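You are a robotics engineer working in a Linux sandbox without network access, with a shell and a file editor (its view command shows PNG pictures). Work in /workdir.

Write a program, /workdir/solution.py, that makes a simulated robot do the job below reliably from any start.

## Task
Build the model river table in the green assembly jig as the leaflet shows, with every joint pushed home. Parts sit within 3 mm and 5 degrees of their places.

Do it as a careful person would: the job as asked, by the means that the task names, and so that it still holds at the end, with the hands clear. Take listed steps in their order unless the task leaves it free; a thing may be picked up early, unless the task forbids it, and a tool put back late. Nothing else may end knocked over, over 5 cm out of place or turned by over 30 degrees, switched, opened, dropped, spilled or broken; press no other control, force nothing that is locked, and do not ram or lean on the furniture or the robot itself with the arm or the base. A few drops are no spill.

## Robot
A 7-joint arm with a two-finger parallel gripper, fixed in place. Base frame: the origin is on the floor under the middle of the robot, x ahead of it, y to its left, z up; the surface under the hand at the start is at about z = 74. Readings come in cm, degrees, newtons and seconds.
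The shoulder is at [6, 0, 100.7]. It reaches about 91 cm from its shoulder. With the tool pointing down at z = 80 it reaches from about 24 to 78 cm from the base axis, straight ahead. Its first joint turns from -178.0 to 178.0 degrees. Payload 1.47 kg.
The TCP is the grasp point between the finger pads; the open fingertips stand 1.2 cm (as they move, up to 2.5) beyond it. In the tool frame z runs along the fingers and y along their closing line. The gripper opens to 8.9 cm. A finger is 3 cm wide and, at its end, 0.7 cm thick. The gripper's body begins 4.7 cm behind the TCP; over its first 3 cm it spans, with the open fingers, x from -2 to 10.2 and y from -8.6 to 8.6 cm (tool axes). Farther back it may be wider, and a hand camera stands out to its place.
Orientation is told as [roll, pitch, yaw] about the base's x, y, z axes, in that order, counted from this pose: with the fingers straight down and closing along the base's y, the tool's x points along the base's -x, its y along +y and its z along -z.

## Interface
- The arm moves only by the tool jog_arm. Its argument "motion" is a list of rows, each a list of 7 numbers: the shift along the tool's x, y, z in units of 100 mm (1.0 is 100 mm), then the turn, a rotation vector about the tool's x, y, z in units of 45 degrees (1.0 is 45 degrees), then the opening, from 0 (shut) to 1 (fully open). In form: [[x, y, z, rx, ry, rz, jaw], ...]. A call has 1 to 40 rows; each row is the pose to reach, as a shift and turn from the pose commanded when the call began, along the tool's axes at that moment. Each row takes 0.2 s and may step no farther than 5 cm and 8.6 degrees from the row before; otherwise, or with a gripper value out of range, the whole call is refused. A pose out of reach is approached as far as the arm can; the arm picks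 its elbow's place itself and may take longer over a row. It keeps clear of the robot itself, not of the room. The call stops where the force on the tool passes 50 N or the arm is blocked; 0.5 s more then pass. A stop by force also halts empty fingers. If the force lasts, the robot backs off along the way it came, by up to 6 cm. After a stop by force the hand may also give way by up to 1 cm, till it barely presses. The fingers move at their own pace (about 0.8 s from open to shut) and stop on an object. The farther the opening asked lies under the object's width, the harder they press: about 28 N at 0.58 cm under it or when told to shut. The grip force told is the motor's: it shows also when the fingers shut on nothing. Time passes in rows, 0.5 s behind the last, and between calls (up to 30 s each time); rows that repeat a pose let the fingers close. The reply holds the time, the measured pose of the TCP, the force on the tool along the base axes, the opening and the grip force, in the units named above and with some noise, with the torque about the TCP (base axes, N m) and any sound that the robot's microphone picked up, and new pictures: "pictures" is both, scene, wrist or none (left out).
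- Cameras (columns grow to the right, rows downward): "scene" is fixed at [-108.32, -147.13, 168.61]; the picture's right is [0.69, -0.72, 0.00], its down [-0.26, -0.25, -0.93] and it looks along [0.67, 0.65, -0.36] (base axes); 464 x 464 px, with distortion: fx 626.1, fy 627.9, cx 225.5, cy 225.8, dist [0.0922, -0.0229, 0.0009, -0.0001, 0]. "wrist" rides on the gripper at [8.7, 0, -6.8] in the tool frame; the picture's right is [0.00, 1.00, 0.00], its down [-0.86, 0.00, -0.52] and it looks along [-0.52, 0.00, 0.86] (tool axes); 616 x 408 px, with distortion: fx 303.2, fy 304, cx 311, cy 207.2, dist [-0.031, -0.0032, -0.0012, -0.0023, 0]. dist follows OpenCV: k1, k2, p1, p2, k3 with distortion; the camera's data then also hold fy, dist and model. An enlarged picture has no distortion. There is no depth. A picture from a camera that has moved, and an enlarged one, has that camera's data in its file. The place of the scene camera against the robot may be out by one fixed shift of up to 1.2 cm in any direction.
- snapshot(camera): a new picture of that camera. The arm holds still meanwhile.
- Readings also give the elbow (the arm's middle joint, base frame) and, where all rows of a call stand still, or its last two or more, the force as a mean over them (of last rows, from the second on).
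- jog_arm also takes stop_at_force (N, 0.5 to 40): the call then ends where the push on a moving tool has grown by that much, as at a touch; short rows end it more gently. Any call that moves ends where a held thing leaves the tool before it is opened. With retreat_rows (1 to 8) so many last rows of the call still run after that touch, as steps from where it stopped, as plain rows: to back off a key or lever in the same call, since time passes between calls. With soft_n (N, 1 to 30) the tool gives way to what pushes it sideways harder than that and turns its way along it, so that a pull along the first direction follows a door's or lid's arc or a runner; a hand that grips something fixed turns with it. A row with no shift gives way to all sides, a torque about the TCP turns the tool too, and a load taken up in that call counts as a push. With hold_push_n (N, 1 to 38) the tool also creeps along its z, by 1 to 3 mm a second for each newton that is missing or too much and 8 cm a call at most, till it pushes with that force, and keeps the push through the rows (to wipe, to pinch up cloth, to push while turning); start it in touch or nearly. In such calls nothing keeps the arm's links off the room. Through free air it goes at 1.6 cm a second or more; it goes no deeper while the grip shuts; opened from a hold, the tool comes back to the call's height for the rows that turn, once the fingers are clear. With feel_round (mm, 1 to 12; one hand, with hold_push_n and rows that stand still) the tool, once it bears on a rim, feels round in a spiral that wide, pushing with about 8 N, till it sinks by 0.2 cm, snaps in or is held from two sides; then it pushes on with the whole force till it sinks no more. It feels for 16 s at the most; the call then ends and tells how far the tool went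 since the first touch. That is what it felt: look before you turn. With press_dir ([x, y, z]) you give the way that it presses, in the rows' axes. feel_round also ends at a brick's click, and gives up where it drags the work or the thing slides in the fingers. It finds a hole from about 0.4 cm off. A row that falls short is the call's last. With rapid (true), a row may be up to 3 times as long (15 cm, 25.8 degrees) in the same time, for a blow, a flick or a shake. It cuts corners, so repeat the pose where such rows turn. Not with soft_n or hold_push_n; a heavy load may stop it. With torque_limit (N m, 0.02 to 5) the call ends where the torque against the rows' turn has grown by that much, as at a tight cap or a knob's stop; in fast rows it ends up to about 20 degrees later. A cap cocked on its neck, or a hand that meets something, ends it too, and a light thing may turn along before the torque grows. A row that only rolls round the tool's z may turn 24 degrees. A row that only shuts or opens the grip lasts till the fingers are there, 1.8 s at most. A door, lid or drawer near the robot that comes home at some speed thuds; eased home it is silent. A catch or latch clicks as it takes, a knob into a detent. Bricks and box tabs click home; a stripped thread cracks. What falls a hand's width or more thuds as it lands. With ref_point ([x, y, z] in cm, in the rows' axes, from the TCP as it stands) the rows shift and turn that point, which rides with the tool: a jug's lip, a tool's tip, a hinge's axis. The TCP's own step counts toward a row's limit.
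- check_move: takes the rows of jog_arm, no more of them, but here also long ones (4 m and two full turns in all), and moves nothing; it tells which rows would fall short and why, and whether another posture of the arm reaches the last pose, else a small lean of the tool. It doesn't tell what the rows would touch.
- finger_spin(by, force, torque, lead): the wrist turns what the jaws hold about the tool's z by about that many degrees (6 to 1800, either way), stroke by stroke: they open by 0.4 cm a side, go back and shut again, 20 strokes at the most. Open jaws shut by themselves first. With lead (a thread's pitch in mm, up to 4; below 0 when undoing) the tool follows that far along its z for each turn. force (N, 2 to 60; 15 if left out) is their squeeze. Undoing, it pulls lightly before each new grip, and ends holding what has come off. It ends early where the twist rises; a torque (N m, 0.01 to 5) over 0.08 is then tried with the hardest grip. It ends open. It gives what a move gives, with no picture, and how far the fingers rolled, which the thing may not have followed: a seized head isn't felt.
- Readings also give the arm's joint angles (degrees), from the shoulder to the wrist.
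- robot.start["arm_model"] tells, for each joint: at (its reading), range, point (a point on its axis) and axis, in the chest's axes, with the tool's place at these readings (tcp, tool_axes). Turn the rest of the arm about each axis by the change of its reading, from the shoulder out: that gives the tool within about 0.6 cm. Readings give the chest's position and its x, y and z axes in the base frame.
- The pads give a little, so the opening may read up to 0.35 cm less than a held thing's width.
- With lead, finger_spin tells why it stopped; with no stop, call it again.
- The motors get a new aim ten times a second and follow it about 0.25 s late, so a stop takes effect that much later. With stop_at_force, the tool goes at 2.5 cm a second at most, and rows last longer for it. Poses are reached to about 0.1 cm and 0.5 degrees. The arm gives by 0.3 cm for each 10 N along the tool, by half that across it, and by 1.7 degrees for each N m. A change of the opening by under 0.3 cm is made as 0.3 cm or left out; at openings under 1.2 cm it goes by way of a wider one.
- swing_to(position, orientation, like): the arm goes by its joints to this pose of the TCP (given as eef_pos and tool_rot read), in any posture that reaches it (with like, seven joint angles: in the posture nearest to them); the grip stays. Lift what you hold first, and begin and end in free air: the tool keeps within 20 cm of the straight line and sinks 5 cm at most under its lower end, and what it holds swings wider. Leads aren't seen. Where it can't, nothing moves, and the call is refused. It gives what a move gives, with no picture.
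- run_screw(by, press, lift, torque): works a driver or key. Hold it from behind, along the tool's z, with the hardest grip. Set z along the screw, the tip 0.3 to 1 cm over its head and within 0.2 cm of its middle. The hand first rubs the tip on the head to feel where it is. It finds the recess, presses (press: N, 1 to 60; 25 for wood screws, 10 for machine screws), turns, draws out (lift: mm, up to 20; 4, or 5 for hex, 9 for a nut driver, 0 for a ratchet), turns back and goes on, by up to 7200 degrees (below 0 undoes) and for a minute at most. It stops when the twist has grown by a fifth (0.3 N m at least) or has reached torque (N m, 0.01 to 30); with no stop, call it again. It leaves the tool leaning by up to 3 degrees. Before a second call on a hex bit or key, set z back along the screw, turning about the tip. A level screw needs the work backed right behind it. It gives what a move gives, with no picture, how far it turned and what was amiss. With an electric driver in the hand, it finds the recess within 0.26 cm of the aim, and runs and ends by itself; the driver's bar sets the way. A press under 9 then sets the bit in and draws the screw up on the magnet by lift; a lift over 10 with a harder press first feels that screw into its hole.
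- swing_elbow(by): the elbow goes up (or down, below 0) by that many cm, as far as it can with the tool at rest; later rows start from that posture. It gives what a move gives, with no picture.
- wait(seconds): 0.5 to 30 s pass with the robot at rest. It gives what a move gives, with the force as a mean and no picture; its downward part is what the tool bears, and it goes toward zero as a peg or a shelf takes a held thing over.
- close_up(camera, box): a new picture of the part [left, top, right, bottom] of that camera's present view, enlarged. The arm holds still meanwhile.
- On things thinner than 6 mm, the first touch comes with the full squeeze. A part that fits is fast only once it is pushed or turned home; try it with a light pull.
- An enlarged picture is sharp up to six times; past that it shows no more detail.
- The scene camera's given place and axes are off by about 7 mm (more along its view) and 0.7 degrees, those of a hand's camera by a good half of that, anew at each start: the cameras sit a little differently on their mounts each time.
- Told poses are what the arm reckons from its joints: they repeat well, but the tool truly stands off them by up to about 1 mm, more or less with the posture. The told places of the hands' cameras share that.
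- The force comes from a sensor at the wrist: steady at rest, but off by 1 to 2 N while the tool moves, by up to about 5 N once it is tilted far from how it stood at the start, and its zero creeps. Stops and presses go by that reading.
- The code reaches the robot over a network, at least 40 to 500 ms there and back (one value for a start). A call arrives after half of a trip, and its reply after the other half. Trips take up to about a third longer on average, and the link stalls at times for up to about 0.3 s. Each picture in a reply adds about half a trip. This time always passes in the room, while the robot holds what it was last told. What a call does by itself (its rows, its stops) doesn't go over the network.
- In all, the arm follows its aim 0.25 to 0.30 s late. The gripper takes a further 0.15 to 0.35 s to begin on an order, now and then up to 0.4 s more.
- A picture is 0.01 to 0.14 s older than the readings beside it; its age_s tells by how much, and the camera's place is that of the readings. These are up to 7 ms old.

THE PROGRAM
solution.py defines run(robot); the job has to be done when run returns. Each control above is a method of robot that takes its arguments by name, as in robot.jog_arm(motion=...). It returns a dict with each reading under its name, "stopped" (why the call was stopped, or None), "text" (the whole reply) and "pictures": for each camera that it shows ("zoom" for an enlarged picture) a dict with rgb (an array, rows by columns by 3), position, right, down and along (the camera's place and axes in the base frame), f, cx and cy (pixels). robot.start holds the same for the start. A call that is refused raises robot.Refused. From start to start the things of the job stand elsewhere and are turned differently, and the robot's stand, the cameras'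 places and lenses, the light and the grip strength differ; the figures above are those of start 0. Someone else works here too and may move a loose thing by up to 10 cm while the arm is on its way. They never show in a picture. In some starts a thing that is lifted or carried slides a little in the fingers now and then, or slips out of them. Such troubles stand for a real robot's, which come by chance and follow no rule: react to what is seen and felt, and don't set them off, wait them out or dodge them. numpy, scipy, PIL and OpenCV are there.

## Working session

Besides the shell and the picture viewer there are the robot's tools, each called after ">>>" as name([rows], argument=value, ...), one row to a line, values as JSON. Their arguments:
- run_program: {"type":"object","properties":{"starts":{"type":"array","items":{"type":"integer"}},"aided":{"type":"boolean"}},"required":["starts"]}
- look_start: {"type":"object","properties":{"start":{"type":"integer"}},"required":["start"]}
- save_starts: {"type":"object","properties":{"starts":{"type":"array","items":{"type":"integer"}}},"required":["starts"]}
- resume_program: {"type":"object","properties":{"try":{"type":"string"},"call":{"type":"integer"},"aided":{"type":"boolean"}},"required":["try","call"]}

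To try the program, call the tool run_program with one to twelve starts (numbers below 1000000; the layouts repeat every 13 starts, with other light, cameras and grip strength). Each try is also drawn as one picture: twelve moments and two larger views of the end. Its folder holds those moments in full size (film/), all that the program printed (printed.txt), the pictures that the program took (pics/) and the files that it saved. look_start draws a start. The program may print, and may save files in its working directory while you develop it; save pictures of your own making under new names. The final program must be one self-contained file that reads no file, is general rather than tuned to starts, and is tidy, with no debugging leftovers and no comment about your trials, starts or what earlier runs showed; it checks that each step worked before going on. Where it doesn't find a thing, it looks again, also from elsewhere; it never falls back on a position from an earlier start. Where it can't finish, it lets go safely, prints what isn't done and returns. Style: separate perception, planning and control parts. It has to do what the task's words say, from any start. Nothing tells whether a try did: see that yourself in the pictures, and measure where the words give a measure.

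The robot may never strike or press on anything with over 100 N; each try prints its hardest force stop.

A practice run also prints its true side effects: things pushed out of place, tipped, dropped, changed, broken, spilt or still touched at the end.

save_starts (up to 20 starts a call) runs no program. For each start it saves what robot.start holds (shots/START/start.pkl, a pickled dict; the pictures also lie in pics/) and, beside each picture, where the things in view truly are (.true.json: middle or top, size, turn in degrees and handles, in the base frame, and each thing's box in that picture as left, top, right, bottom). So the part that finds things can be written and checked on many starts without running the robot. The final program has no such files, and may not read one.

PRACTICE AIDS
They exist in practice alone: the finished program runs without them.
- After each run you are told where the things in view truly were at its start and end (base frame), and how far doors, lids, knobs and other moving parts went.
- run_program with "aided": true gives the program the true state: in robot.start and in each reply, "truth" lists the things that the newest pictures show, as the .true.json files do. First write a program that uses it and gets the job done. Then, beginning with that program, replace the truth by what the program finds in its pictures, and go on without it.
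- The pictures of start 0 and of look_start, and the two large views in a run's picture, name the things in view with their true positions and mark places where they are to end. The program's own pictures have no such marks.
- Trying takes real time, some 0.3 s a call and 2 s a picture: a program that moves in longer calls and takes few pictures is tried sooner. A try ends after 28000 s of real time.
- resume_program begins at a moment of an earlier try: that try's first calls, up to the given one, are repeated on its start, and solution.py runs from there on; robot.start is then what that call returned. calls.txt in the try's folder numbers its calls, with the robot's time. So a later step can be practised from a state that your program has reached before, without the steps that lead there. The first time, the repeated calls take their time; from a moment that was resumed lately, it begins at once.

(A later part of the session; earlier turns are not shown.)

```bash
cd /workdir && cat src/00_head.py src/10_models.py src/15_kinds.py src/20_vision.py
```

```text
"""Builds the model river table in the green jig, in the order of the leaflet.

Lengths are in cm, angles in degrees, forces in N; a pose is a 4 x 4 matrix.
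Parts: geometry, models, perception, planning, control, and the job itself.
"""
import collections
import copy
import itertools
from dataclasses import dataclass
from typing import NamedTuple

import cv2
import numpy as np
from scipy import ndimage
from scipy.interpolate import CubicSpline
from scipy.optimize import least_squares
from scipy.spatial import ConvexHull
from scipy.spatial.transform import Rotation


class Trouble(Exception):
    """A step did not work out."""


# ======================================================================================
# Geometry
# ======================================================================================

def make_pose(position=(0, 0, 0), rotation=None):
    pose = np.eye(4)
    pose[:3, 3] = position
    if rotation is not None:
        pose[:3, :3] = rotation
    return pose


def shift(x=0.0, y=0.0, z=0.0):
    return make_pose((x, y, z))


def turn(x=0.0, y=0.0, z=0.0):
    """The pose turned by this rotation vector."""
    return make_pose(rotation=cv2.Rodrigues(np.radians([x, y, z], dtype=float))[0])


def invert(pose):
    return np.linalg.inv(pose)


def carry(pose, points):
    return np.asarray(points, float) @ pose[:3, :3].T + pose[:3, 3]


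def rotation_vector(pose):
    return Rotation.from_matrix(pose[:3, :3]).as_rotvec(degrees=True)


def twist_of(pose):
    """Shift and rotation vector of a pose, as six numbers."""
    return np.r_[pose[:3, 3], rotation_vector(pose)]


def pose_of(twist):
    return shift(*twist[:3]) @ turn(*twist[3:])


def difference(first, second):
    """Distance and angle between two poses."""
    twist = twist_of(invert(first) @ second)
    return np.linalg.norm(twist[:3]), np.linalg.norm(twist[3:])


def between(first, second, step, angle_step=7.5):
    """Evenly spaced poses after the first, up to the second."""
    twist = twist_of(invert(first) @ second)
    count = int(max(1, np.ceil(np.linalg.norm(twist[:3]) / step - 1e-6), np.ceil(np.linalg.norm(twist[3:]) / angle_step)))
    return [first @ pose_of(twist * k / count) for k in range(1, count + 1)]


def heading(vector):
    return np.degrees(np.arctan2(vector[1], vector[0]))


def wrap(angle):
    return (angle + 180.0) % 360.0 - 180.0


def unit(vectors):
    return vectors / (np.linalg.norm(vectors, axis=-1, keepdims=True) + 1e-12)


def box_corners(low, high):
    return np.array(list(itertools.product(*zip(low, high))), float)


class Boxes:
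    """A set of oriented boxes."""

    def __init__(self, centres, axes, halves):
        self.centres = np.reshape(centres, (-1, 3))
        self.axes = np.reshape(axes, (-1, 3, 3))
        self.halves = np.reshape(halves, (-1, 3))

    @classmethod
    def spanning(cls, spans):
        """Upright boxes, each given by two opposite corners."""
        spans = np.reshape(np.array(spans, float), (-1, 2, 3))
        return cls(spans.mean(1), np.tile(np.eye(3), (len(spans), 1, 1)), np.abs(spans[:, 1] - spans[:, 0]) / 2)

    @classmethod
    def joined(cls, sets):
        sets = list(sets) or [cls.spanning([])]
        return cls(*(np.concatenate([getattr(s, name) for s in sets]) for name in ("centres", "axes", "halves")))

    def at(self, pose):
        return Boxes(carry(pose, self.centres), pose[:3, :3] @ self.axes, self.halves)

    def grown(self, margin):
        return Boxes(self.centres, self.axes, self.halves + margin)

    def corners(self):
        signs = box_corners((-1, -1, -1), (1, 1, 1))
        return (self.centres[:, None] + np.einsum("nij,nkj->nki", self.axes, signs * self.halves[:, None])).reshape(-1, 3)

    def gap_to(self, other, far=6.0):
        """The least gap between the two sets along a separating axis; below 0 they overlap."""
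        apart = other.centres[None] - self.centres[:, None]
        radii = np.linalg.norm(self.halves, axis=1)[:, None] + np.linalg.norm(other.halves, axis=1)
        i, j = np.nonzero(np.linalg.norm(apart, axis=2) - radii < far)
        if not len(i):
            return far
        a, b = self.axes[i].transpose(0, 2, 1), other.axes[j].transpose(0, 2, 1)
        crossed = np.cross(a[:, :, None], b[:, None]).reshape(-1, 9, 3)
        axes = np.concatenate([a, b, unit(crossed)], axis=1)
        reach = (np.abs(axes @ self.axes[i]) @ self.halves[i][:, :, None]
                 + np.abs(axes @ other.axes[j]) @ other.halves[j][:, :, None])
        gaps = (np.abs(axes @ apart[i, j][:, :, None]) - reach)[..., 0]
        gaps[:, 6:][np.linalg.norm(crossed, axis=2) < 1e-3] = -np.inf
        return min(far, gaps.max(1).min())

    def first_hit(self, eye, rays):
        """After how many of its lengths each ray from the eye meets a box."""
        hit = np.full(len(rays), np.inf)
        for centre, axes, half in zip(self.centres, self.axes, self.halves):
            start, ray = (eye - centre) @ axes, rays @ axes + 1e-9
            first, second = (-half - start) / ray, (half - start) / ray
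            enter, leave = np.minimum(first, second).max(1), np.maximum(first, second).min(1)
            hit = np.where((enter < leave) & (enter > 0), np.minimum(hit, enter), hit)
        return hit

    def hide(self, eye, points):
        """Which of the points lie behind or in a box, seen from the eye."""
        return self.first_hit(eye, points - eye) < 1


# ======================================================================================
# Models: the parts, the jig and the hand. A part's x runs along it, z up from its foot.
# ======================================================================================

class Shape:
    """A solid made of convex pieces, with sample points on its sharp edges."""

    def __init__(self, pieces, spans, circles=(), spacing=0.2):
        hulls = [ConvexHull(piece) for piece in pieces]
        self.pieces = [hull.points[hull.vertices] for hull in hulls]
        self.planes = [np.unique(hull.equations.round(7), axis=0) for hull in hulls]
        self.boxes = spans if isinstance(spans, Boxes) else Boxes.spanning(spans)
        self.vertices = np.concatenate(self.pieces)
        self.centre = (self.vertices.min(0) + self.vertices.max(0)) / 2
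        self.size = np.ptp(self.vertices, axis=0)
        self.spacing = spacing
        self.bases = self._stable_faces()
        points, tangents = self._sharp(*self._sample_edges(hulls))
        for centre, radius in circles:
            angles = np.linspace(0, 2 * np.pi, 24, endpoint=False)
            spokes = np.c_[np.cos(angles), np.sin(angles), 0 * angles]
            points = np.r_[points, centre + radius * spokes]
            tangents = np.r_[tangents, np.cross([0, 0, 1], spokes)]
        self.points, self.tangents = points, tangents

    def _stable_faces(self):
        """The outward normals of the faces on which the solid can rest."""
        planes = np.unique(ConvexHull(self.vertices).equations.round(6), axis=0)
        normals, offsets, middle = planes[:, :3], planes[:, 3], self.filling(1000, np.random.default_rng(0)).mean(0)
        under = middle - normals * (normals @ middle + offsets)[:, None]
        return normals[(under @ normals.T + offsets < 1e-3).all(1)]

    def _sample_edges(self, hulls):
        points, tangents = [], []
        for hull in hulls:
            for face, neighbours in enumerate(hull.neighbors):
                for corner, other in enumerate(neighbours):
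                    if other < face or hull.equations[face, :3] @ hull.equations[other, :3] > 0.95:
                        continue
                    start, end = hull.points[np.delete(hull.simplices[face], corner)]
                    count = int(round(np.linalg.norm(end - start) / self.spacing))
                    for k in range(count):
                        points.append(start + (end - start) * (k + 0.5) / count)
                        tangents.append(unit(end - start))
        return np.array(points), np.array(tangents)

    def _sharp(self, points, tangents):
        """Leaves out the seams between pieces, where the solid fills half or all of a small ring."""
        first = unit(np.cross(tangents, [0.31, 0.53, 0.79]))
        second = np.cross(tangents, first)
        angles = np.linspace(0, 2 * np.pi, 72, endpoint=False)[:, None]
        ring = points[:, None] + 0.01 * (np.cos(angles) * first[:, None] + np.sin(angles) * second[:, None])
        inside = np.zeros(ring.shape[:2], bool)
        for piece, planes in zip(self.pieces, self.planes):
            near = ((points > piece.min(0) - 0.02) & (points < piece.max(0) + 0.02)).all(1)
            inside[near] |= (ring[near] @ planes[:, :3].T + planes[:, 3] < 1e-6).all(2)
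        filled = inside.mean(1)
        keep = (np.abs(filled - 0.5) > 0.05) & (filled < 0.95)
        _, distinct = np.unique(points[keep].round(3), axis=0, return_index=True)
        return points[keep][distinct], tangents[keep][distinct]

    def filling(self, count, random):
        """Points spread through the solid."""
        points = self.centre + self.size * random.uniform(-0.5, 0.5, (8 * count, 3))
        return points[np.any([(points @ planes[:, :3].T + planes[:, 3] < 0).all(1) for planes in self.planes], axis=0)][:count]

    def hide(self, eye, points):
        """Which of the points the solid hides from the eye; both in the shape's own frame."""
        hidden = np.zeros(len(points), bool)
        rays = eye - points
        least = 0.012 / np.linalg.norm(rays, axis=1)
        for planes in self.planes:
            rate = rays @ planes[:, :3].T + 1e-12
            when = -(points @ planes[:, :3].T + planes[:, 3] + 1e-3) / rate
            enter = np.where(rate < 0, when, 0.0).max(1)
            leave = np.where(rate > 0, when, 1.0).min(1)
            hidden |= leave - np.maximum(enter, 0.0) > least
        return hidden


def strip(left, right, low, high, left_top=None, right_top=None, chamfer=0.0):
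    """Convex pieces between two lines in plan; the top lines, if given, make a chamfer."""
    levels = [(left, low), (right, low), (left, high - chamfer), (right, high - chamfer),
              (left if left_top is None else left_top, high), (right if right_top is None else right_top, high)]
    return [np.array([[*line[k], z] for line, z in levels for k in (i, i + 1)]) for i in range(len(left) - 1)]


def rectangle(x0, x1, half, inset=0.0):
    x0, x1, half = x0 + inset, x1 - inset, half - inset
    return [(x0, -half), (x1, -half), (x1, half), (x0, half), (x0, -half)]


def block(x0, x1, half, low, high, chamfer=0.0):
    levels = ((0.0, low), (0.0, high - chamfer), (chamfer, high))
    return [np.array([[x, y, z] for inset, z in levels for x, y in rectangle(x0, x1, half, inset)])]


def frame(outer, hole, low, high, chamfer=0.0, open_end=False):
    """A block with a rectangular hole; an open end, towards -x, is left without a chamfer."""
    top = rectangle(outer[0] - chamfer * open_end, *outer[1:], chamfer)
    return strip(rectangle(*outer), rectangle(*hole), low, high, top, rectangle(*hole, -chamfer), chamfer)


def plate(profile, half):
    return [np.array([[x, y, z] for x, z in profile for y in (-half, half)])]


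def peg(x, radius, low, high):
    angles = np.linspace(0, 2 * np.pi, 24, endpoint=False)
    return [np.array([[x + radius * np.cos(a), radius * np.sin(a), z] for a in angles for z in (low, high)])]


def mirrored(pieces, axis=0):
    flip = np.where(np.arange(3) == axis, -1, 1)
    return list(pieces) + [np.array(piece) * flip for piece in pieces]


TRESTLE = 9.5                   # from the jig's middle to each foot, leg and bearer
MORTISE = (1.37, 2.83, 0.63)
DOWEL = 5.2
JIG_PLATE = 0.9
JIG_SCREWS = np.array([[x, y, 0.05] for x in (-4.5, 4.5) for y in (-6.6, 6.6)])
RIVER_BANK = CubicSpline(np.arange(-15, 15.1, 1.5),
                         [2.74, 2.70, 2.40, 1.93, 1.47, 1.12, 0.99, 1.11, 1.43, 1.82, 2.17,
                          2.40, 2.49, 2.46, 2.39, 2.30, 2.19, 2.07, 1.91, 1.68, 1.40])
BANK_STEPS = np.linspace(-15, 15, 41)
BANK_SPANS = np.linspace(-15, 15, 21)


def foot_shape():
    half = (plate([(3.6, 1.2), (6, 1.2), (6, 1.6), (3.6, 2.54)], 1.3)
            + frame((0.83, 3.6, 1.3), MORTISE, 1.2, 2.6, 0.06))
    return Shape(block(-6, 6, 1.3, 0, 1.2) + mirrored(half),
                 [[(-6, -1.3, 0), (6, 1.3, 1.6)], [(-4.8, -1.3, 1.6), (4.8, 1.3, 2.6)]])


def rail_shape():
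    pieces = block(-12, 12, 0.8, 0.7, 2.05, 0.04) + block(-8.15, 8.15, 0.8, 0, 0.7)
    return Shape(pieces + mirrored(block(10.85, 12, 0.8, 0, 0.7)), [[(-12, -0.8, 0), (12, 0.8, 2.05)]])


def leg_shape():
    half = (block(1.4, 2.8, 0.6, 0, 1.35) + plate([(0.83, 4.3), (2.8, 4.3), (2.8, 9.8), (0.91, 9.8), (0.83, 9.72)], 0.6)
             + block(1.4, 2.8, 0.6, 9.8, 11.38, 0.05)
            + plate([(2.8, 5.4), (4.7, 9.1), (4.7, 9.8), (2.8, 9.8)], 0.6))
    spans = [[(0.83, -0.6, 4.3), (2.8, 0.6, 9.85)], [(2.8, -0.6, 6.2), (4.7, 0.6, 9.85)],
             [(1.4, -0.6, 9.85), (2.8, 0.6, 11.35)]]
    return Shape(block(-2.8, 2.8, 0.6, 1.35, 4.3) + mirrored(half),
                 [[(-2.8, -0.6, 0), (2.8, 0.6, 4.3)]] + mirrored(spans))


def stretcher_shape():
    end = frame((8.87, 13.5, 0.8), (10.05, 11.53, 0.39), 0, 2.2)
    return Shape(block(-8.87, 8.87, 1.2, 0, 2.2) + mirrored(end),
                 [[(-8.87, -1.2, 0), (8.87, 1.2, 2.2)], [(-13.5, -0.8, 0), (13.5, 0.8, 2.2)]])


def wedge_shape():
    return Shape(plate([(-0.5, 0), (0.5, 0), (0.85, 5.2), (-0.85, 5.2)], 0.35),
                 [[(-0.85, -0.35, 0), (0.85, 0.35, 5.2)]], spacing=0.1)


def bearer_shape():
    half = frame((0, 6.8, 1.3), MORTISE, 0, 1.6, 0.06, open_end=True) + peg(DOWEL, 0.39, 1.6, 3.1)
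    rims = [((x, 0, z), radius) for x in (-DOWEL, DOWEL) for z, radius in ((3.1, 0.4), (3.2, 0.3))]
    pegs = mirrored([[(DOWEL - 0.4, -0.4, 1.6), (DOWEL + 0.4, 0.4, 3.2)]])
    return Shape(mirrored(half), [[(-6.8, -1.3, 0), (6.8, 1.3, 1.6)]] + pegs, rims)


def bank_spans(lower, upper):
    return [[(a, min(lower(a), lower(b)), 0), (b, max(upper(a), upper(b)), 1.6)]
            for a, b in zip(BANK_SPANS, BANK_SPANS[1:])]


def walnut_shape():
    """Its origin lies midway between its two holes."""
    def live_edge(x):
        return RIVER_BANK(x) + 0.05 - DOWEL
    straight, live = np.c_[BANK_STEPS, np.full(len(BANK_STEPS), 2.2)], np.c_[BANK_STEPS, live_edge(BANK_STEPS)]
    pieces = strip(straight, live, 0, 1.6, None, live + [0, 0.12], 0.12)
    holes = [((x, 0, 1.6), 0.44) for x in (-TRESTLE, TRESTLE)]
    return Shape(pieces, bank_spans(live_edge, lambda x: 2.2), holes, spacing=0.25)


def river_shape():
    pieces = strip(np.c_[BANK_STEPS, RIVER_BANK(BANK_STEPS)], np.c_[BANK_STEPS, -RIVER_BANK(-BANK_STEPS)], 0, 1.6)
    return Shape(pieces, bank_spans(lambda x: -RIVER_BANK(-x), RIVER_BANK), spacing=0.25)


def jig_shape():
    """Its origin lies in the middle of the plate's top."""
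    def wall(half, start, end):
        return [(TRESTLE - half, start), (TRESTLE - half, end), (TRESTLE + half, end), (TRESTLE + half, start)]
    pocket = strip(wall(2.55, 3, 7.25), wall(1.35, 3, 6.05), 0, 0.6, wall(2.43, 3.12, 7.13), wall(1.47, 3.12, 6.17), 0.12)
    walls = mirrored(mirrored([[(TRESTLE - 2.55, 3, 0), (TRESTLE + 2.55, 7.25, 0.6)]]), 1)
    return Shape(block(-14, 14, 8, -JIG_PLATE, 0) + mirrored(mirrored(pocket), 1),
                 [[(-14, -8, -JIG_PLATE), (14, 8, 0)]] + walls, spacing=0.3)


def holder_shape():
    return Shape(block(-10, 10, 4, 0, 2), [[(-10, -4, 0), (10, 4, 2)]], spacing=0.3)


def leaflet_shape():
    """Its origin lies in the middle of its lower edge; it leans back towards +y."""
    board = np.array([[x, y + back, z] for x in (-21, 21) for y, z in ((0, 0), (13.4, 26.5)) for back in (0, 0.3)])
    slab = Boxes.spanning([[(-21, 0, 0), (21, 6, 29.7)]]).at(turn(x=-26.8))
    return Shape([board], Boxes.joined([slab, Boxes.spanning([[(-21, 11, 0), (21, 19.3, 21)]])]), spacing=0.6)


FULL_GAP = 8.89
FINGERS_DOWN = make_pose(rotation=np.diag([-1.0, 1.0, -1.0]))
CAMERA_MOUNT = make_pose((8.649, 0, -6.762), Rotation.from_euler("xyz", [-31.137, 0, 90], degrees=True).as_matrix())


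def fingertip(gap):
    """How far the fingertips stand beyond the TCP at this opening."""
    return np.sqrt(5.5 ** 2 - (gap / 2 - 0.895) ** 2) - 3.004


def finger_boxes(gap):
    pad, tip = gap / 2, fingertip(gap)
    return Boxes.spanning(mirrored([[(-1.55, pad, tip - 3.9), (1.55, pad + 0.7, tip)],
                                    [(-0.85, pad, tip - 3.9), (0.85, pad + 1.35, tip - 0.75)],
                                    [(-1.5, pad, -6), (1.5, pad + 2.0, tip - 3.9)],
                                    [(-0.9, pad, -6), (0.9, pad + 3.0, tip - 4.6)],
                                    [(-0.9, pad, -9), (0.9, min(pad + 5.3, 8.9), tip - 5.3)]], 1))


PALM = Boxes.spanning([[(-2.3, -5.2, -8), (3.3, 5.2, -4.7)], [(-4, -5.2, -16), (4, 5.2, -8)],
                       [(-5.9, -1.8, -12.4), (-3, 1.8, -8.1)], [(-4.2, -4.2, -30), (4.2, 4.2, -16)],
                       [(-1.1, -5.8, -18.4), (1.1, 5.8, -16.2)]])
CAMERA_BODY = Boxes.spanning([[(7.6, -1.8, -10.3), (11.2, 1.8, -6.3)], [(3.5, -1.2, -13.2), (8.8, 1.2, -8.8)]])


def hand_boxes(gap):
    return Boxes.joined([finger_boxes(gap), PALM.grown(0.2), CAMERA_BODY.grown(0.3)])


@dataclass(frozen=True, eq=False)
class Kind:
    name: str
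    shape: Shape
    material: str
    symmetric: bool = True      # the same after half a turn about its z


FOOT = Kind("foot", foot_shape(), "cherry")
RAIL = Kind("foot rail", rail_shape(), "cherry")
LEG = Kind("leg", leg_shape(), "maple")
STRETCHER = Kind("stretcher", stretcher_shape(), "maple")
WEDGE = Kind("wedge", wedge_shape(), "padauk")
BEARER = Kind("bearer", bearer_shape(), "cherry")
WALNUT = Kind("walnut half", walnut_shape(), "walnut", symmetric=False)
RIVER = Kind("river", river_shape(), "resin")
JIG = Kind("jig", jig_shape(), "green")
HOLDER = Kind("slotted block", holder_shape(), "oak")
LEAFLET = Kind("leaflet", leaflet_shape(), "paper", symmetric=False)
BENCH = 74.0


# ======================================================================================
# Perception
# ======================================================================================

class Shot:
    """One picture of the hand camera. `told` is its reported pose, `mount_error` the correction."""

    def __init__(self, picture, mount_error, gap, enlarged=False):
        u, _, vt = np.linalg.svd(np.c_[picture["right"], picture["down"], picture["along"]])
        self.told = make_pose(picture["position"], u @ vt)
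        self.pose = self.told @ mount_error
        self.tool = self.told @ invert(CAMERA_MOUNT)
        self.rgb = np.asarray(picture["rgb"])
        self.focal = np.array([picture["f"], picture.get("fy", picture["f"])], float)
        self.middle = np.array([picture["cx"], picture["cy"]], float)
        self.distortion = list(picture.get("dist", ()))
        self.enlarged = enlarged
        self.fingers = finger_boxes(gap).grown(0.08).at(self.tool)
        self._blurred = {}

    @property
    def eye(self):
        return self.pose[:3, 3]

    def project(self, points):
        """Pixel coordinates and depths of points."""
        local = (points - self.eye) @ self.pose[:3, :3]
        depth = np.maximum(local[..., 2], 1e-3)
        x, y = np.clip(local[..., 0] / depth, -1.6, 1.6), np.clip(local[..., 1] / depth, -1.6, 1.6)
        if self.distortion:
            k1, k2, p1, p2, k3 = self.distortion
            r2 = x * x + y * y
            gain = 1 + r2 * (k1 + r2 * (k2 + r2 * k3))
            x, y = (x * gain + 2 * p1 * x * y + p2 * (r2 + 2 * x * x),
                    y * gain + p1 * (r2 + 2 * y * y) + 2 * p2 * x * y)
        return np.stack([x, y], axis=-1) * self.focal + self.middle, depth

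    def covers(self, pixels, border=3):
        height, width = self.rgb.shape[:2]
        return ((pixels > border) & (pixels < [width - 1 - border, height - 1 - border])).all(-1)

    def sees(self, points):
        seen = self.covers(self.project(points)[0])
        seen[seen] = ~self.fingers.hide(self.eye, points[seen])
        return seen

    def depths(self, boxes):
        """For each pixel, the depth at which the boxes are met."""
        height, width = self.rgb.shape[:2]
        pixels = np.stack(np.meshgrid(np.arange(0.5, width, 2), np.arange(0.5, height, 2)), axis=-1)
        flat = cv2.undistortPoints(((pixels - self.middle) / self.focal).reshape(-1, 1, 2), np.eye(3), np.array(self.distortion or [0.0] * 5))
        hits = boxes.first_hit(self.eye, np.c_[flat[:, 0], np.ones(len(flat))] @ self.pose[:3, :3].T)
        return cv2.resize(np.minimum(hits, 1e3).reshape(pixels.shape[:2]).astype(np.float32), (width, height), interpolation=cv2.INTER_NEAREST)

    def log_image(self, blur):
        blur = round(blur * 2) / 2
        if blur not in self._blurred:
            self._blurred[blur] = cv2.GaussianBlur(np.log(self.rgb.astype(np.float32) + 25), (0, 0), blur)
        return self._blurred[blur]

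    def colours(self):
        """Log of red over green, of blue over green, and of green."""
        logs = np.log(cv2.GaussianBlur(self.rgb.astype(np.float32), (0, 0), 0.8) + 4)
        return np.dstack([logs[..., 0] - logs[..., 1], logs[..., 2] - logs[..., 1], logs[..., 1]])


def sample(image, pixels):
    """Bilinear values of an image at an array of pixel coordinates."""
    grid = pixels.reshape(len(pixels), -1, 2).astype(np.float32)
    values = cv2.remap(image, grid, None, cv2.INTER_LINEAR, borderMode=cv2.BORDER_REPLICATE)
    return values.reshape(pixels.shape[:-1] + image.shape[2:])


class EdgeMatches(NamedTuple):
    """For each model edge point, the nearest steps in the picture across that edge."""
    points: np.ndarray
    offsets: np.ndarray         # cm, at the point's distance
    strengths: np.ndarray       # 0 to 1
    slopes: np.ndarray          # change of the offset with the six numbers of the pose
    pixel: np.ndarray           # cm per pixel


def match_edges(shape, pose, about, shot, visible, reach):
    points, tangents = shape.points[visible], shape.tangents[visible]
    pixels, depth = shot.project(carry(pose, points))
    ahead = shot.project(carry(pose, points + 0.01 * tangents))[0] - pixels
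    pixel = depth / shot.focal[0]
    along = unit(ahead)
    across = along[:, ::-1] * [1, -1]
    step = np.maximum(0.7, reach / pixel / 16)
    image = shot.log_image(max(1.0, 0.8 * np.median(step)))
    grid = (pixels[:, None, None] + step[:, None, None, None]
            * (np.arange(-18, 19)[:, None, None] * across[:, None, None] + 1.5 * np.arange(-2, 3)[:, None] * along[:, None, None]))
    values = sample(image, grid)
    profile = values.mean(2)
    rise = np.linalg.norm(profile[:, 2:] - profile[:, :-2], axis=2)
    drift = np.linalg.norm(values[:, 1:-1, 4] - values[:, 1:-1, 0], axis=2) / 3
    before, here, after = rise[:, :-2], rise[:, 1:-1], rise[:, 2:]
    contrast = np.maximum(here - 1.5 * drift[:, 1:-1] - 0.012, 0)
    strength = contrast / (contrast + 0.05) * (here >= before) * (here > after) * shot.covers(grid[:, 2:-2, 2], 1)
    place = np.arange(-16, 17) + np.clip(0.5 * (after - before) / (2 * here - before - after + 1e-9), -0.5, 0.5)
    best = np.argsort(-strength, axis=1)[:, :5]
    slopes = np.empty((len(points), 6))
    for k, nudge in enumerate(np.eye(6) * 0.01):
        moved = shot.project(carry(pose @ about @ pose_of(nudge) @ invert(about), points))[0]
        slopes[:, k] = ((moved - pixels) * across).sum(1) * pixel / 0.01
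    usable = np.linalg.norm(ahead, axis=1) * pixel > 0.003
    offsets = np.take_along_axis(place, best, 1) * (step * pixel)[:, None]
    return EdgeMatches(points[usable], offsets[usable], np.take_along_axis(strength, best, 1)[usable],
                       slopes[usable], pixel[usable])


@dataclass
class Fit:
    pose: np.ndarray
    support: float = 0.0        # the share of the visible edges that the pictures show
    weakest: float = 0.0        # the same for the edges that fix the pose's worst backed direction
    seen: float = 0.0           # cm of visible edge
    spread: np.ndarray = None   # standard deviations of the six numbers of the pose

    @property
    def sound(self):
        return self.support > 0.45 and self.weakest > 0.16


def in_sight(eye, points, occluders):
    """Which of the points none of the (shape, pose) pairs hides from the eye."""
    visible = np.ones(len(points), bool)
    for shape, pose in occluders:
        back = invert(pose)
        visible[visible] = ~shape.hide(carry(back, eye), carry(back, points[visible]))
    return visible


def visible_edges(shape, pose, shot, occluders):
    points = carry(pose, shape.points)
    visible = shot.sees(points)
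    visible[visible] = in_sight(shot.eye, points[visible], [(shape, pose)] + list(occluders))
    return visible


def align(matches, trust, prior, strayed, starts, widths):
    """The change of pose that lays most edge points on a step in the picture, and its certainty."""
    changes = np.array(starts)
    for width in widths:
        errors = matches.offsets - (changes @ matches.slopes.T)[..., None]
        likely = matches.strengths * np.exp(-0.5 * errors ** 2 / (width ** 2 + (0.6 * matches.pixel[:, None]) ** 2))
        total = likely.sum(2) + 0.15
        normals = (matches.slopes.T * (trust * (1 - 0.15 / total))[:, None]) @ matches.slopes + prior
        pulls = (trust * (likely * errors).sum(2) / total) @ matches.slopes - (strayed + changes) @ prior
        changes = changes + np.linalg.solve(normals, pulls[..., None])[..., 0]
    merits = (np.log(total) @ (trust * (width ** 2 + (0.6 * matches.pixel) ** 2))
              - 0.5 * np.einsum("ki,ij,kj->k", strayed + changes, prior, strayed + changes))
    return changes[merits.argmax()], normals[merits.argmax()]


def fit_pose(shape, guess, shots, leeway, reach, occluders=(), about=None, start=None):
    """Lays the shape's edges on those of the pictures.

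    `leeway` gives how far each of the six numbers of the pose may be off, in the frame `about`
    (by default at the shape's centre); `reach` how far an edge may lie from where the search starts.
    """
    about = shift(*shape.centre) if about is None else about
    pose, prior = guess if start is None else start, np.diag(1 / np.square(leeway))
    reaches = [reach]
    while reaches[-1] > 0.2:
        reaches.append(max(0.2, reaches[-1] / 2.5))
    for level in reaches + [0.08]:
        found = []
        for shot in shots:
            visible = visible_edges(shape, pose, shot, occluders)
            if visible.sum() >= 8:
                found.append(match_edges(shape, pose, about, shot, visible, level))
        if not sum(len(matches.pixel) for matches in found):
            return Fit(guess, spread=np.array(leeway, float))
        matches = EdgeMatches(*(np.concatenate(column) for column in zip(*found)))
        strayed = twist_of(invert(guess @ about) @ pose @ about)
        trust = shape.spacing / (0.035 ** 2 + (0.6 * matches.pixel) ** 2)
        change, normal = align(matches, trust, prior, strayed, [np.zeros(6)], np.geomspace(0.6 * level, 0.15 * level, 12))
        if level == reaches[-1]:
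            variances, directions = np.linalg.eigh(np.linalg.inv(matches.slopes.T @ matches.slopes / len(trust) / 0.04 ** 2 + prior))
            starts = change + RESTARTS @ (directions * np.sqrt(variances)).T
            change, normal = align(matches, trust, prior, strayed, starts, np.geomspace(0.03, 0.012, 8))
        pose = pose @ about @ pose_of(change) @ invert(about)
    close = np.abs(matches.offsets - (matches.slopes @ change)[:, None]) < np.maximum(0.03, 0.9 * matches.pixel[:, None])
    shown = np.minimum((matches.strengths * close).max(1) / 0.4, 1)
    expected, confirmed = ((matches.slopes.T * (trust * weight)) @ matches.slopes + prior for weight in (1.0, shown))
    weakest = np.linalg.eigvals(np.linalg.solve(expected, confirmed)).real.min()
    return Fit(pose, shown.mean(), weakest, len(trust) * shape.spacing, np.sqrt(np.diag(np.linalg.inv(normal))))


RESTARTS = np.r_[np.zeros((1, 6)), 1.3 * np.eye(6), -1.3 * np.eye(6), 0.7 * np.random.default_rng(0).normal(size=(12, 6))]
```

```bash
cd /workdir && cat src/25_detect.py src/30_locate.py src/40_kinematics.py
```

```text
# Each material's tint against the grey bench (log red/green, log blue/green), and its scatter.
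TINTS = {"bench": (0.0, 0.0, 0.05), "green": (-0.12, -0.115, 0.055), "cherry": (0.39, -0.28, 0.09),
         "maple": (0.09, -0.17, 0.075), "oak": (0.15, -0.23, 0.06), "padauk": (0.66, -0.24, 0.14),
         "walnut": (0.26, -0.16, 0.105), "resin": (-0.42, 0.42, 0.33), "paper": (0.0, 0.0, 0.12)}


def bench_tint(shot):
    """The commonest nearly grey colour of a picture taken over the bench."""
    colours = shot.colours().reshape(-1, 3)
    tints = colours[(np.abs(colours[:, :2]) < 0.2).all(1) & (np.abs(colours[:, 2] - np.log(135)) < 0.3), :2]
    tint = np.median(tints, axis=0)
    for radius in (0.1, 0.05, 0.03):
        tint = np.median(tints[np.linalg.norm(tints - tint, axis=1) < radius], axis=0)
    return tint


def likeness(shot, material, tint):
    """For each pixel, from 0 to 1, how much it looks like the material."""
    colours = shot.colours()
    *wanted, scatter = TINTS[material]
    score = np.exp(-(np.square(colours[..., :2] - tint - wanted).sum(2) / scatter ** 2) ** 2 / 8)
    if material == "paper":
        score = cv2.morphologyEx(score * np.clip((colours[..., 2] - np.log(120)) / 0.6, 0, 1), cv2.MORPH_CLOSE, np.ones((5, 5)))
    return score.astype(np.float32)


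def kinship(shot, material, tint):
    """For each pixel, from 0 to 1, whether it could be the material in any light: wood is warm, resin blue."""
    colours = shot.colours()
    warmth = (colours[..., 0] - colours[..., 1] - tint[0] + tint[1]) * np.sign(np.subtract(*TINTS[material][:2]))
    return np.clip((warmth - 0.08) / 0.1, 0, 1).astype(np.float32)


class PlanView:
    """Pictures laid onto level planes over a square of the bench."""
    CELL = 0.3

    def __init__(self, shots, tint, middle, half):
        self.shots, self.tint = shots, tint
        self.origin = np.asarray(middle[:2]) - half
        steps = np.arange(0, 2 * half, self.CELL)
        self.grid = np.stack(np.meshgrid(steps, steps), axis=-1) + self.origin

    def cells(self, points):
        return (points[..., :2] - self.origin) / self.CELL

    def layer(self, material, height):
        """The likeness to the material at this height, steep and near views counting most."""
        points = np.dstack([self.grid, np.full(self.grid.shape[:2], height)])
        total, weights = np.zeros(points.shape[:2]), np.full(points.shape[:2], 1e-9)
        for shot in self.shots:
            coarse = points[::4, ::4]
            seen = shot.sees(coarse.reshape(-1, 3)).reshape(coarse.shape[:2])
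            seen = np.kron(ndimage.binary_erosion(seen, border_value=1), np.ones((4, 4)))[:len(points), :len(points)]
            weight = seen * ((shot.eye[2] - height) / np.linalg.norm(points - shot.eye, axis=2)) ** 12
            total += weight * sample(likeness(shot, material, self.tint), shot.project(points)[0])
            weights += weight
        return (total / weights).astype(np.float32)

    @classmethod
    def outline(cls, pieces, half):
        """The pieces seen from above, in a square picture about their origin."""
        mask = np.zeros((2 * half + 1, 2 * half + 1), np.uint8)
        for piece in pieces:
            corners = np.round((piece[:, :2] / cls.CELL + half) * 16).astype(np.int32)
            cv2.fillConvexPoly(mask, cv2.convexHull(corners), 1, shift=4)
        return mask

    def matches(self, kind, known, count):
        """The best places for a thing that stands upright on the bench, apart from the known things."""
        shape = kind.shape
        rest = shift(z=BENCH - shape.vertices[:, 2].min())
        layer = self.layer(kind.material, BENCH + min(shape.size[2], 1.6))
        for corners in Boxes.joined(thing.boxes for thing in known if thing.kind not in (LEAFLET, LEG, WEDGE)).corners().reshape(-1, 8, 3):
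            cv2.fillConvexPoly(layer, cv2.convexHull(self.cells(corners).round().astype(np.int32)), 0)
        radius = np.linalg.norm(shape.vertices[:, :2], axis=1).max()
        half = int(radius / self.CELL) + 5
        best, best_angle = np.zeros_like(layer), np.zeros_like(layer)
        for angle in np.arange(0, 180 if kind.symmetric else 360, min(10, 50 / radius)):
            inside = self.outline([carry(turn(z=angle), piece) for piece in shape.pieces], half)
            ring = cv2.dilate(inside, np.ones((7, 7))) - cv2.dilate(inside, np.ones((3, 3)))
            score = cv2.filter2D(layer, -1, inside / inside.sum() - ring / ring.sum(), borderType=cv2.BORDER_CONSTANT)
            best_angle[score > best] = angle
            best = np.maximum(best, score)
        found = []
        while len(found) < count and best.max() > 0.18:
            row, column = np.unravel_index(best.argmax(), best.shape)
            found.append((best.max(), shift(*self.grid[row, column]) @ turn(z=best_angle[row, column]) @ rest))
            cv2.circle(best, (int(column), int(row)), int(max(2.0, 0.25 * radius) / self.CELL), 0, -1)
        return found


class SpaceView:
    """Cells of the space over a square of the bench, each with how surely something unknown of one material fills it."""

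    def __init__(self, shots, tint, material, known, possible, middle, half, cell):
        self.cell, self.origin = cell, np.r_[middle[:2] - half, BENCH - cell / 2]
        across, up = np.arange(0, 2 * half, cell), np.arange(0, 28, cell)
        self.grid = np.stack(np.meshgrid(across, across, up, indexing="ij"), axis=-1) + self.origin
        twins = [thing for thing in known if np.allclose(TINTS[thing.kind.material][:2], TINTS[material][:2], atol=min(0.3, 2.2 * TINTS[material][2]))]
        views, empty, strange = np.zeros((3,) + self.grid.shape[:3], np.float32)
        for shot in shots:
            pixels, depth = shot.project(self.grid)
            solid = Boxes.joined([shot.fingers] + [thing.boxes for thing in known if thing.kind is not LEAFLET])
            seen = shot.covers(pixels) & (depth < sample(shot.depths(solid), pixels) + 0.3)
            unexplained = shot.depths(Boxes.joined(thing.boxes for thing in twins).grown(0.25)) > 500
            views += seen
            empty += seen * (1 - sample(cv2.dilate(kinship(shot, material, tint), np.ones((2, 2))), pixels))
            strange += seen * sample(cv2.dilate(likeness(shot, material, tint), np.ones((3, 3))) * unexplained, pixels)
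        self.filled = np.exp(-1.2 * empty) * (0.3 + 0.7 * np.minimum(1, strange / np.maximum(2.5, 0.6 * views)))
        self.filled *= possible(self.grid) & (self.grid[..., 2] > BENCH)

    def clear(self, point, radius):
        self.filled *= np.linalg.norm(self.grid - point, axis=-1) > radius

    def places(self, shape, count=120):
        """Poses in which the shape covers the filled cells well, with their scores; the best first."""
        random = np.random.default_rng(0)
        filling = shape.filling(150, random) - shape.centre
        seeds, filled = self.grid[self.filled > 0.7], ndimage.gaussian_filter(self.filled, 0.6)

        def scores(centres, rotations):
            cells = (centres[:, None] + filling @ rotations.transpose(0, 2, 1) - self.origin) / self.cell
            return ndimage.map_coordinates(filled, cells.transpose(2, 0, 1), order=1).mean(1)
        if len(seeds) < 3:
            return []
        centres = random.choice(seeds, 80 * count)
        rotations = Rotation.from_quat(random.normal(size=(len(centres), 4))).as_matrix()
        best = scores(centres, rotations)
        kept = np.argsort(-best)[:count]
        centres, rotations, best = centres[kept], rotations[kept], best[kept]
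        for scale in np.geomspace(2.0, 0.15, 400):
            steps = scale * random.normal(size=(count, 6)) * (random.random((count, 6)) < 0.4)
            moved = centres + np.einsum("nij,nj->ni", rotations, steps[:, :3])
            turned = rotations @ Rotation.from_rotvec(steps[:, 3:] / shape.size.max() * 2).as_matrix()
            tried = scores(moved, turned)
            better = tried > best
            centres[better], rotations[better], best[better] = moved[better], turned[better], tried[better]
        return [(best[k], make_pose(centres[k], rotations[k]) @ shift(*-shape.centre)) for k in np.argsort(-best)]


def nearest_shots(shots, point, count):
    seeing = [shot for shot in shots if shot.sees(point[None])[0]]
    return sorted(seeing, key=lambda shot: np.linalg.norm(shot.eye - point))[:count]


# Leeways: how far a pose may be off along and about x, y and z; for a held part in the tool's axes.
ON_BENCH = (1.0, 1.0, 0.08, 0.1, 0.1, 6.0)
UNCALIBRATED = (1.0, 1.0, 0.3, 0.3, 0.3, 5.0)
IN_SLOT = (0.5, 0.5, 0.05, 2.0, 2.0, 3.0)
IN_PLACE = (0.15, 0.15, 0.15, 1.5, 1.5, 1.5)
ASKEW = (0.5, 0.5, 0.5, 5.0, 5.0, 4.0)
FIRM_IN_HAND = (0.06, 0.06, 0.04, 0.3, 0.2, 1.0)
SUNK_IN_HAND = (0.06, 0.06, 0.6, 0.3, 0.2, 1.0)
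LOOSE_IN_HAND = (0.5, 0.1, 0.5, 0.5, 5.0, 1.5)
ANYHOW = (0.7, 0.7, 0.7, 12.0, 12.0, 12.0)


@dataclass(eq=False)
class Thing:
    kind: Kind
    pose: np.ndarray
    step: "Step" = None         # once it is fitted: its step of the leaflet,
    seat: np.ndarray = None     # and the pose that the leaflet gives it
    lost: bool = False          # it has left the pose and has to be looked for
    moves: int = 0              # how often it has been put somewhere else on the bench

    @property
    def boxes(self):
        return self.kind.shape.boxes.at(self.pose)

    @property
    def middle(self):
        return carry(self.pose, self.kind.shape.centre)


def occluding(others, thing):
    """The shapes and poses of those near enough to hide some of the thing."""
    return [(other.kind.shape, other.pose) for other in others if other is not thing and other.boxes.gap_to(thing.boxes, 12) < 12]


def refit(thing, shots, others, leeway, reach, about=None, guess=None):
    """Fits a thing first in the wide pictures, then in the enlarged ones."""
    shape, occluders, guess = thing.kind.shape, occluding(others, thing), thing.pose if guess is None else guess
    wide, enlarged = ([shot for shot in shots if shot.enlarged is which] for which in (False, True))
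    rough = fit_pose(shape, guess, wide, leeway, reach, occluders, about)
    fine = fit_pose(shape, guess, enlarged, leeway, 0.2, occluders, about, rough.pose)
    return fine if fine.seen > 0.3 * rough.seen else rough


def clearly_better(fit, other):
    return other.support < 0.8 * fit.support or other.weakest < 0.65 * fit.weakest or (fit.sound and not other.sound)


def fit_held(thing, tool, shots, others):
    """A held part's pose: where it was in the fingers, unless the pictures show that it has sunk or swung."""
    about = invert(thing.pose) @ tool
    best = refit(thing, shots, others, FIRM_IN_HAND, 0.2, about)
    for leeway, reach in ((SUNK_IN_HAND, 0.8), (LOOSE_IN_HAND, 0.2), (LOOSE_IN_HAND, 0.6)):
        fit = refit(thing, shots, others, leeway, reach, about, best.pose)
        best = fit if clearly_better(fit, best) else best
    if best.support < 0.55 or not best.sound:
        guesses = [tool @ shift(z=sunk) @ turn(y=swung) @ invert(about) for sunk in (0, 0.7, 1.4) for swung in (0, -5, 5, -11, 11, -20, 20)]
        fit = max((refit(thing, shots, others, LOOSE_IN_HAND, 0.6, about, guess) for guess in guesses), key=lambda fit: fit.support)
        best = fit if clearly_better(fit, best) else best
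    return best


def fit_in_place(thing, shots, others):
    """A fitted part's pose: where it was left, unless the pictures show it higher up or askew."""
    best = refit(thing, shots, others, IN_PLACE, 0.5)
    guesses = [shift(z=height) @ thing.seat for height in np.arange(0, thing.step.entry + 0.5, 0.6)]
    if best.support > 0.75:
        return best
    fit = max((refit(thing, shots, others, ASKEW, 0.7, guess=guess) for guess in guesses), key=lambda fit: fit.support)
    return fit if clearly_better(fit, best) else best


def on_bench(kind, attitude, point):
    """The pose in which a thing has this attitude and rests on the bench with its middle over the point."""
    corners, middle = carry(attitude, kind.shape.vertices), carry(attitude, kind.shape.centre)
    return shift(*(point[:2] - middle[:2]), BENCH - corners[:, 2].min()) @ attitude


def squared(kind, pose, distance, angle):
    """The pose flat on the bench that lies within this distance and angle of the given one, or None."""
    up = max(-kind.shape.bases @ pose[:3, :3].T, key=lambda normal: normal[2])
    tilt, middle = np.degrees(np.arccos(min(1.0, up[2]))), carry(pose, kind.shape.centre)
    flat = on_bench(kind, turn(*unit(np.cross(up, (0, 0, 1))) * tilt) @ pose, middle)
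    return flat if tilt < angle and abs(carry(flat, kind.shape.centre)[2] - middle[2]) < distance else None


def fit_flat(thing, pose, shots, others, reach):
    """Fits a thing that rests on the bench, on the same face as in the pose."""
    return refit(thing, shots, others, ON_BENCH, reach, invert(pose) @ shift(*carry(pose, thing.kind.shape.centre)), pose)


def fit_loose(thing, shots, others):
    """A loose thing's pose, near the one it was last seen in."""
    flat = squared(thing.kind, thing.pose, 0.45, max(2.5, 40 / thing.kind.shape.size.max()))
    if flat is not None:
        best = fit_flat(thing, flat, shots, others, 0.9)
    else:
        best = refit(thing, shots, others, IN_SLOT if thing.kind in (LEG, WEDGE) and thing.pose[2, 2] > 0.99 else IN_PLACE, 0.9)
    if best.sound and best.support > 0.7:
        return best
    fit = refit(thing, shots, others, ASKEW, 0.9)
    return fit if clearly_better(fit, best) else best


def alike(kind, first, second, distance, angle):
    middle = shift(*kind.shape.centre)
    return any(np.less(difference(first @ middle, second @ turn(z=half) @ middle), (distance, angle)).all() for half in (0, 180)[:1 + kind.symmetric])


def fit_anyhow(thing, places, shots, others):
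    """Fits of a part from each of the different likely places, as they are and laid flat; the best first."""
    kind, flats, askew = thing.kind, [], []
    for score, pose in places:
        if score > 0.7 * places[0][0]:
            for guesses, guess in ((flats, squared(kind, pose, 1.0, 40)), (askew, pose)):
                if guess is not None and not any(alike(kind, guess, other, 1.0, 18) for other in guesses):
                    guesses.append(guess)
    fits = [fit_flat(Thing(kind, guess), guess, shots, others, 0.9) for guess in flats[:8]]
    fits += [refit(Thing(kind, guess), shots, others, ANYHOW, 0.9) for guess in askew[:20]]
    return best_first([fit for fit in fits if carry(fit.pose, kind.shape.vertices)[:, 2].min() > BENCH - 0.3])


def best_first(fits):
    """Fits by their support; one that hides most of the part behind other things proves little."""
    most = max((fit.seen for fit in fits), default=0.0)
    return sorted(fits, key=lambda fit: -fit.support * min(fit.seen, 0.4 * most))


def identify(plan, wanted, known, calibrated):
    """Finds up to the wanted number of each kind on the bench, apart from the known things."""
    leeway, least, candidates = (ON_BENCH, 0.52, []) if calibrated else (UNCALIBRATED, 0.3, [])
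    for kind, count in wanted.items():
        for score, pose in plan.matches(kind, known, 3 * count + 6 * (kind.material == "cherry")):
            shots = nearest_shots(plan.shots, pose[:3, 3], 3)
            fit = max((fit_pose(kind.shape, guess, shots, leeway, 0.9) for guess in turned_about(kind, pose)), key=lambda fit: fit.support)
            level = shift(*fit.pose[:2, 3], pose[2, 3]) @ turn(z=heading(fit.pose[:3, 0]))
            candidates.append((score * fit.support, fit, Thing(kind, level)))
    found = []
    for merit, fit, thing in sorted(candidates, key=lambda candidate: -candidate[0]):
        missing = wanted[thing.kind] - sum(other.kind is thing.kind for other in found)
        free = all(thing.boxes.gap_to(other.boxes) > -0.7 for other in known + found)
        if merit > 0.15 and fit.support > least and missing and free:
            log("identified", thing.kind.name, thing.middle, merit, fit.support, fit.weakest)
            found.append(thing)
    return found


def turned_about(kind, pose):
    """The pose and, for a thing whose ends differ, the one with the ends swapped."""
    middle = shift(*kind.shape.centre)
    return [pose] if kind.symmetric else [pose, pose @ middle @ turn(z=180) @ invert(middle)]


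def find_leaflet(plan, jig):
    """The leaflet stands behind the jig; its lower edge is where white paper meets the bench."""
    layer = plan.layer("paper", BENCH)
    half, best = int(26 / plan.CELL), (0.0, None)
    behind = carry(invert(jig), np.dstack([plan.grid, np.zeros(layer.shape)]))
    allowed = (behind[..., 1] > 6) & (behind[..., 1] < 35) & (np.abs(behind[..., 0]) < 30)
    for angle in heading(jig[:3, 0]) + np.arange(-30, 31, 2):
        def patch(*corners):
            mask = plan.outline([carry(turn(z=angle), box_corners(*corners))], half)
            return mask / mask.sum()
        kernel = (patch((-21, 0, 0), (21, 1.5, 0)) - 0.8 * patch((-21, -2, 0), (21, -0.3, 0))
                  - 0.1 * (patch((-24, 0, 0), (-21.5, 1.5, 0)) + patch((21.5, 0, 0), (24, 1.5, 0))))
        score = cv2.filter2D(layer, -1, kernel) * allowed
        cell = np.unravel_index(score.argmax(), score.shape)
        if score[cell] > best[0]:
            best = (score[cell], shift(*plan.grid[cell], BENCH) @ turn(z=angle))
    return [Thing(LEAFLET, best[1])] if best[0] > 0.2 else []


def find_clutter(plan, things):
    """Small boxes over whatever is neither bare bench nor one of the things."""
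    grid = plan.grid[::4, ::4]
    points = np.c_[grid.reshape(-1, 2), np.full(grid[..., 0].size, BENCH)]
    known = Boxes.joined(thing.boxes for thing in things).grown(1.0)
    bare, looks = np.zeros(len(points)), np.zeros(len(points))
    for shot in plan.shots:
        seen = shot.sees(points)
        seen[seen] = ~known.hide(shot.eye, points[seen])
        bare[seen] += sample(likeness(shot, "bench", plan.tint), shot.project(points[seen])[0])
        looks[seen] += 1
    odd = ndimage.binary_opening((bare < 0.3 * looks).reshape(grid.shape[:2]), np.ones((2, 2)))
    return Boxes.spanning([[point - (0.6, 0.6, 0), point + (0.6, 0.6, 2)] for point in points[odd.ravel()]])


HOLDER_SLOTS = [(LEG, -7.5, 90), (LEG, -2.5, 90), (WEDGE, 2.8, 0), (WEDGE, 7.2, 0)]


def holder_contents(shots, holder, tint):
    """The legs and wedges that stand in the slotted block; the red wedges tell its two ends apart."""
    def redness(pose):
        tops = carry(pose, [(x, 0, z) for kind, x, _ in HOLDER_SLOTS if kind is WEDGE for z in (3.0, 4.0, 5.0)])
        return sum(sample(likeness(shot, "padauk", tint), shot.project(tops)[0][None]).sum()
                   for shot in nearest_shots(shots, holder.middle, 3))
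    holder.pose = max(holder.pose, holder.pose @ turn(z=180), key=redness)
    return [Thing(kind, holder.pose @ shift(x, 0, 0.8) @ turn(z=angle)) for kind, x, angle in HOLDER_SLOTS]


def screw_cross(shot, expected, tint):
    """The pixel at the middle of the cross in the screw head near the expected point, or None."""
    pixel, depth = shot.project(expected)
    radius = 0.35 * shot.focal[0] / depth
    colours = shot.colours()
    metal = ndimage.binary_fill_holes(colours[..., 0] - tint[0] > -0.05)
    labels, _ = ndimage.label(ndimage.binary_opening(metal, iterations=max(1, int(0.15 * radius))))
    areas = np.bincount(labels.ravel()) / (np.pi * radius ** 2)
    heads = [labels == label for label in np.nonzero((areas > 0.4) & (areas < 1.8))[0] if label]
    heads = [head for head in heads if np.linalg.norm(ndimage.center_of_mass(head)[::-1] - pixel) < 4 * radius]
    if len(heads) != 1:
        return None
    brush = cv2.getStructuringElement(cv2.MORPH_ELLIPSE, (int(0.6 * radius) | 1,) * 2)
    grooves = cv2.morphologyEx(colours[..., 2], cv2.MORPH_BLACKHAT, brush)
    grooves *= ndimage.binary_erosion(heads[0], iterations=max(1, int(0.15 * radius)))
    if grooves.max() < 0.3:
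        return None
    return np.array(ndimage.center_of_mass(np.clip((grooves / grooves.max() - 0.3) / 0.3, 0, 1))[::-1])


def calibrate(views, jig):
    """The error of the camera's mount and the jig's pose; each view is a list of (shot, screw, pixel) sightings.

    The told pose of each view is allowed a small error of its own.
    """
    def misses(unknowns):
        mount_error, screws = pose_of(unknowns[0]), carry(jig @ pose_of(unknowns[1]), JIG_SCREWS)
        errors = []
        for view, slip in zip(views, unknowns[2:]):
            for shot, screw, pixel in view:
                local = carry(invert(shot.tool @ pose_of(slip) @ CAMERA_MOUNT @ mount_error), screws[screw])
                errors.append(local[:2] - local[2] * (pixel - shot.middle) / shot.focal)
        return np.array(errors)
    leeway = np.array([(0.4,) * 6, (2, 2, 0.15, 0.1, 0.1, 5)] + [(0.025, 0.025, 0.025, 0.03, 0.03, 0.03)] * len(views))
    scaled = np.zeros(leeway.size)
    for scale in (20, 3):
        scaled = least_squares(lambda x: np.r_[misses(x.reshape(-1, 6) * leeway).ravel() / 0.007, x], scaled, loss="cauchy", f_scale=scale).x
    unknowns = scaled.reshape(-1, 6) * leeway
    log("slips", unknowns[2:].std(0) * 10)
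    return pose_of(unknowns[0]), jig @ pose_of(unknowns[1]), np.linalg.norm(misses(unknowns), axis=1)


# ======================================================================================
# Planning
# ======================================================================================

class Kinematics:
    """The arm's joints, with the elbow kept straight above the line to the hand."""
    STRAIGHTEST_ELBOW = 36

    def __init__(self, start):
        model = start["arm_model"]
        chest = make_pose(start["chest position"], np.transpose(start["chest axes"]))
        self.reference, self.limits = np.array(model["at"]), np.array(model["range"])
        self.points, self.axes = carry(chest, model["point"]), unit(np.array(model["axis"]) @ chest[:3, :3].T)
        self.tool = chest @ make_pose(model["tcp"], np.transpose(model["tool_axes"]))
        self.shoulder = self.points[1]
        self.wrist = carry(invert(self.tool), self.points[5])
        self.stretch = np.linalg.norm(np.diff(self.points[[1, 3, 5]], axis=0), axis=1).sum()

    def forward(self, joints):
        """The tool's pose, and a point on and the direction of each joint's axis."""
        rotation, offset, points, axes = np.eye(3), np.zeros(3), [], []
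        for point, axis, angle in zip(self.points, self.axes, np.radians(joints - self.reference)):
            points.append(rotation @ point + offset)
            axes.append(rotation @ axis)
            rotation = rotation @ cv2.Rodrigues(axis * angle)[0]
            offset = points[-1] - rotation @ point
        return make_pose(offset, rotation) @ self.tool, np.array(points), np.array(axes)

    def polar(self, pose):
        """Distance from and direction about the shoulder's upright axis."""
        out = pose[:2, 3] - self.shoulder[:2]
        return np.linalg.norm(out), heading(out)

    def posture(self, pose):
        """Joint angles that reach the pose with room to spare at each joint, or None."""
        if np.linalg.norm(carry(pose, (0, 0, self.wrist[2])) - self.shoulder) > self.stretch + np.linalg.norm(self.wrist[:2]):
            return None
        azimuth = self.polar(pose)[1]
        joints = np.array([azimuth, 10, 0, 100, 0, 70, wrap(azimuth + 90 - heading(-pose[:3, 1]))])
        for _ in range(40):
            reached, points, axes = self.forward(joints)
            error = np.r_[(pose[:3, 3] - reached[:3, 3]) / 30, cv2.Rodrigues(pose[:3, :3] @ reached[:3, :3].T)[0].ravel()]
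            if np.linalg.norm(error) < 5e-4:
                joints[6] = wrap(joints[6])
                spare = np.array([5, 5, 5, 5, 5, 5, 15])
                inside = (joints > self.limits[:, 0] + spare) & (joints < self.limits[:, 1] - spare)
                return joints if inside.all() and joints[3] > self.STRAIGHTEST_ELBOW else None
            jacobian = np.r_[np.cross(axes, reached[:3, 3] - points).T / 30, axes.T]
            jacobian[:, 2] = 0
            step = jacobian.T @ np.linalg.solve(jacobian @ jacobian.T + 1e-4 * np.eye(6), error)
            joints = joints + np.degrees(step) * min(1, 0.4 / np.abs(step).max())
        return None

    def forearm(self, joints):
        _, points, axes = self.forward(joints)
        elbow, wrist = points[3], points[5]
        along = unit(wrist - elbow)
        side = unit(np.cross(along, np.cross(axes[3], along)))
        return Boxes((elbow + wrist) / 2, np.c_[along, side, np.cross(along, side)],
                     (np.linalg.norm(wrist - elbow) / 2 + 5, 6.5, 6))
```

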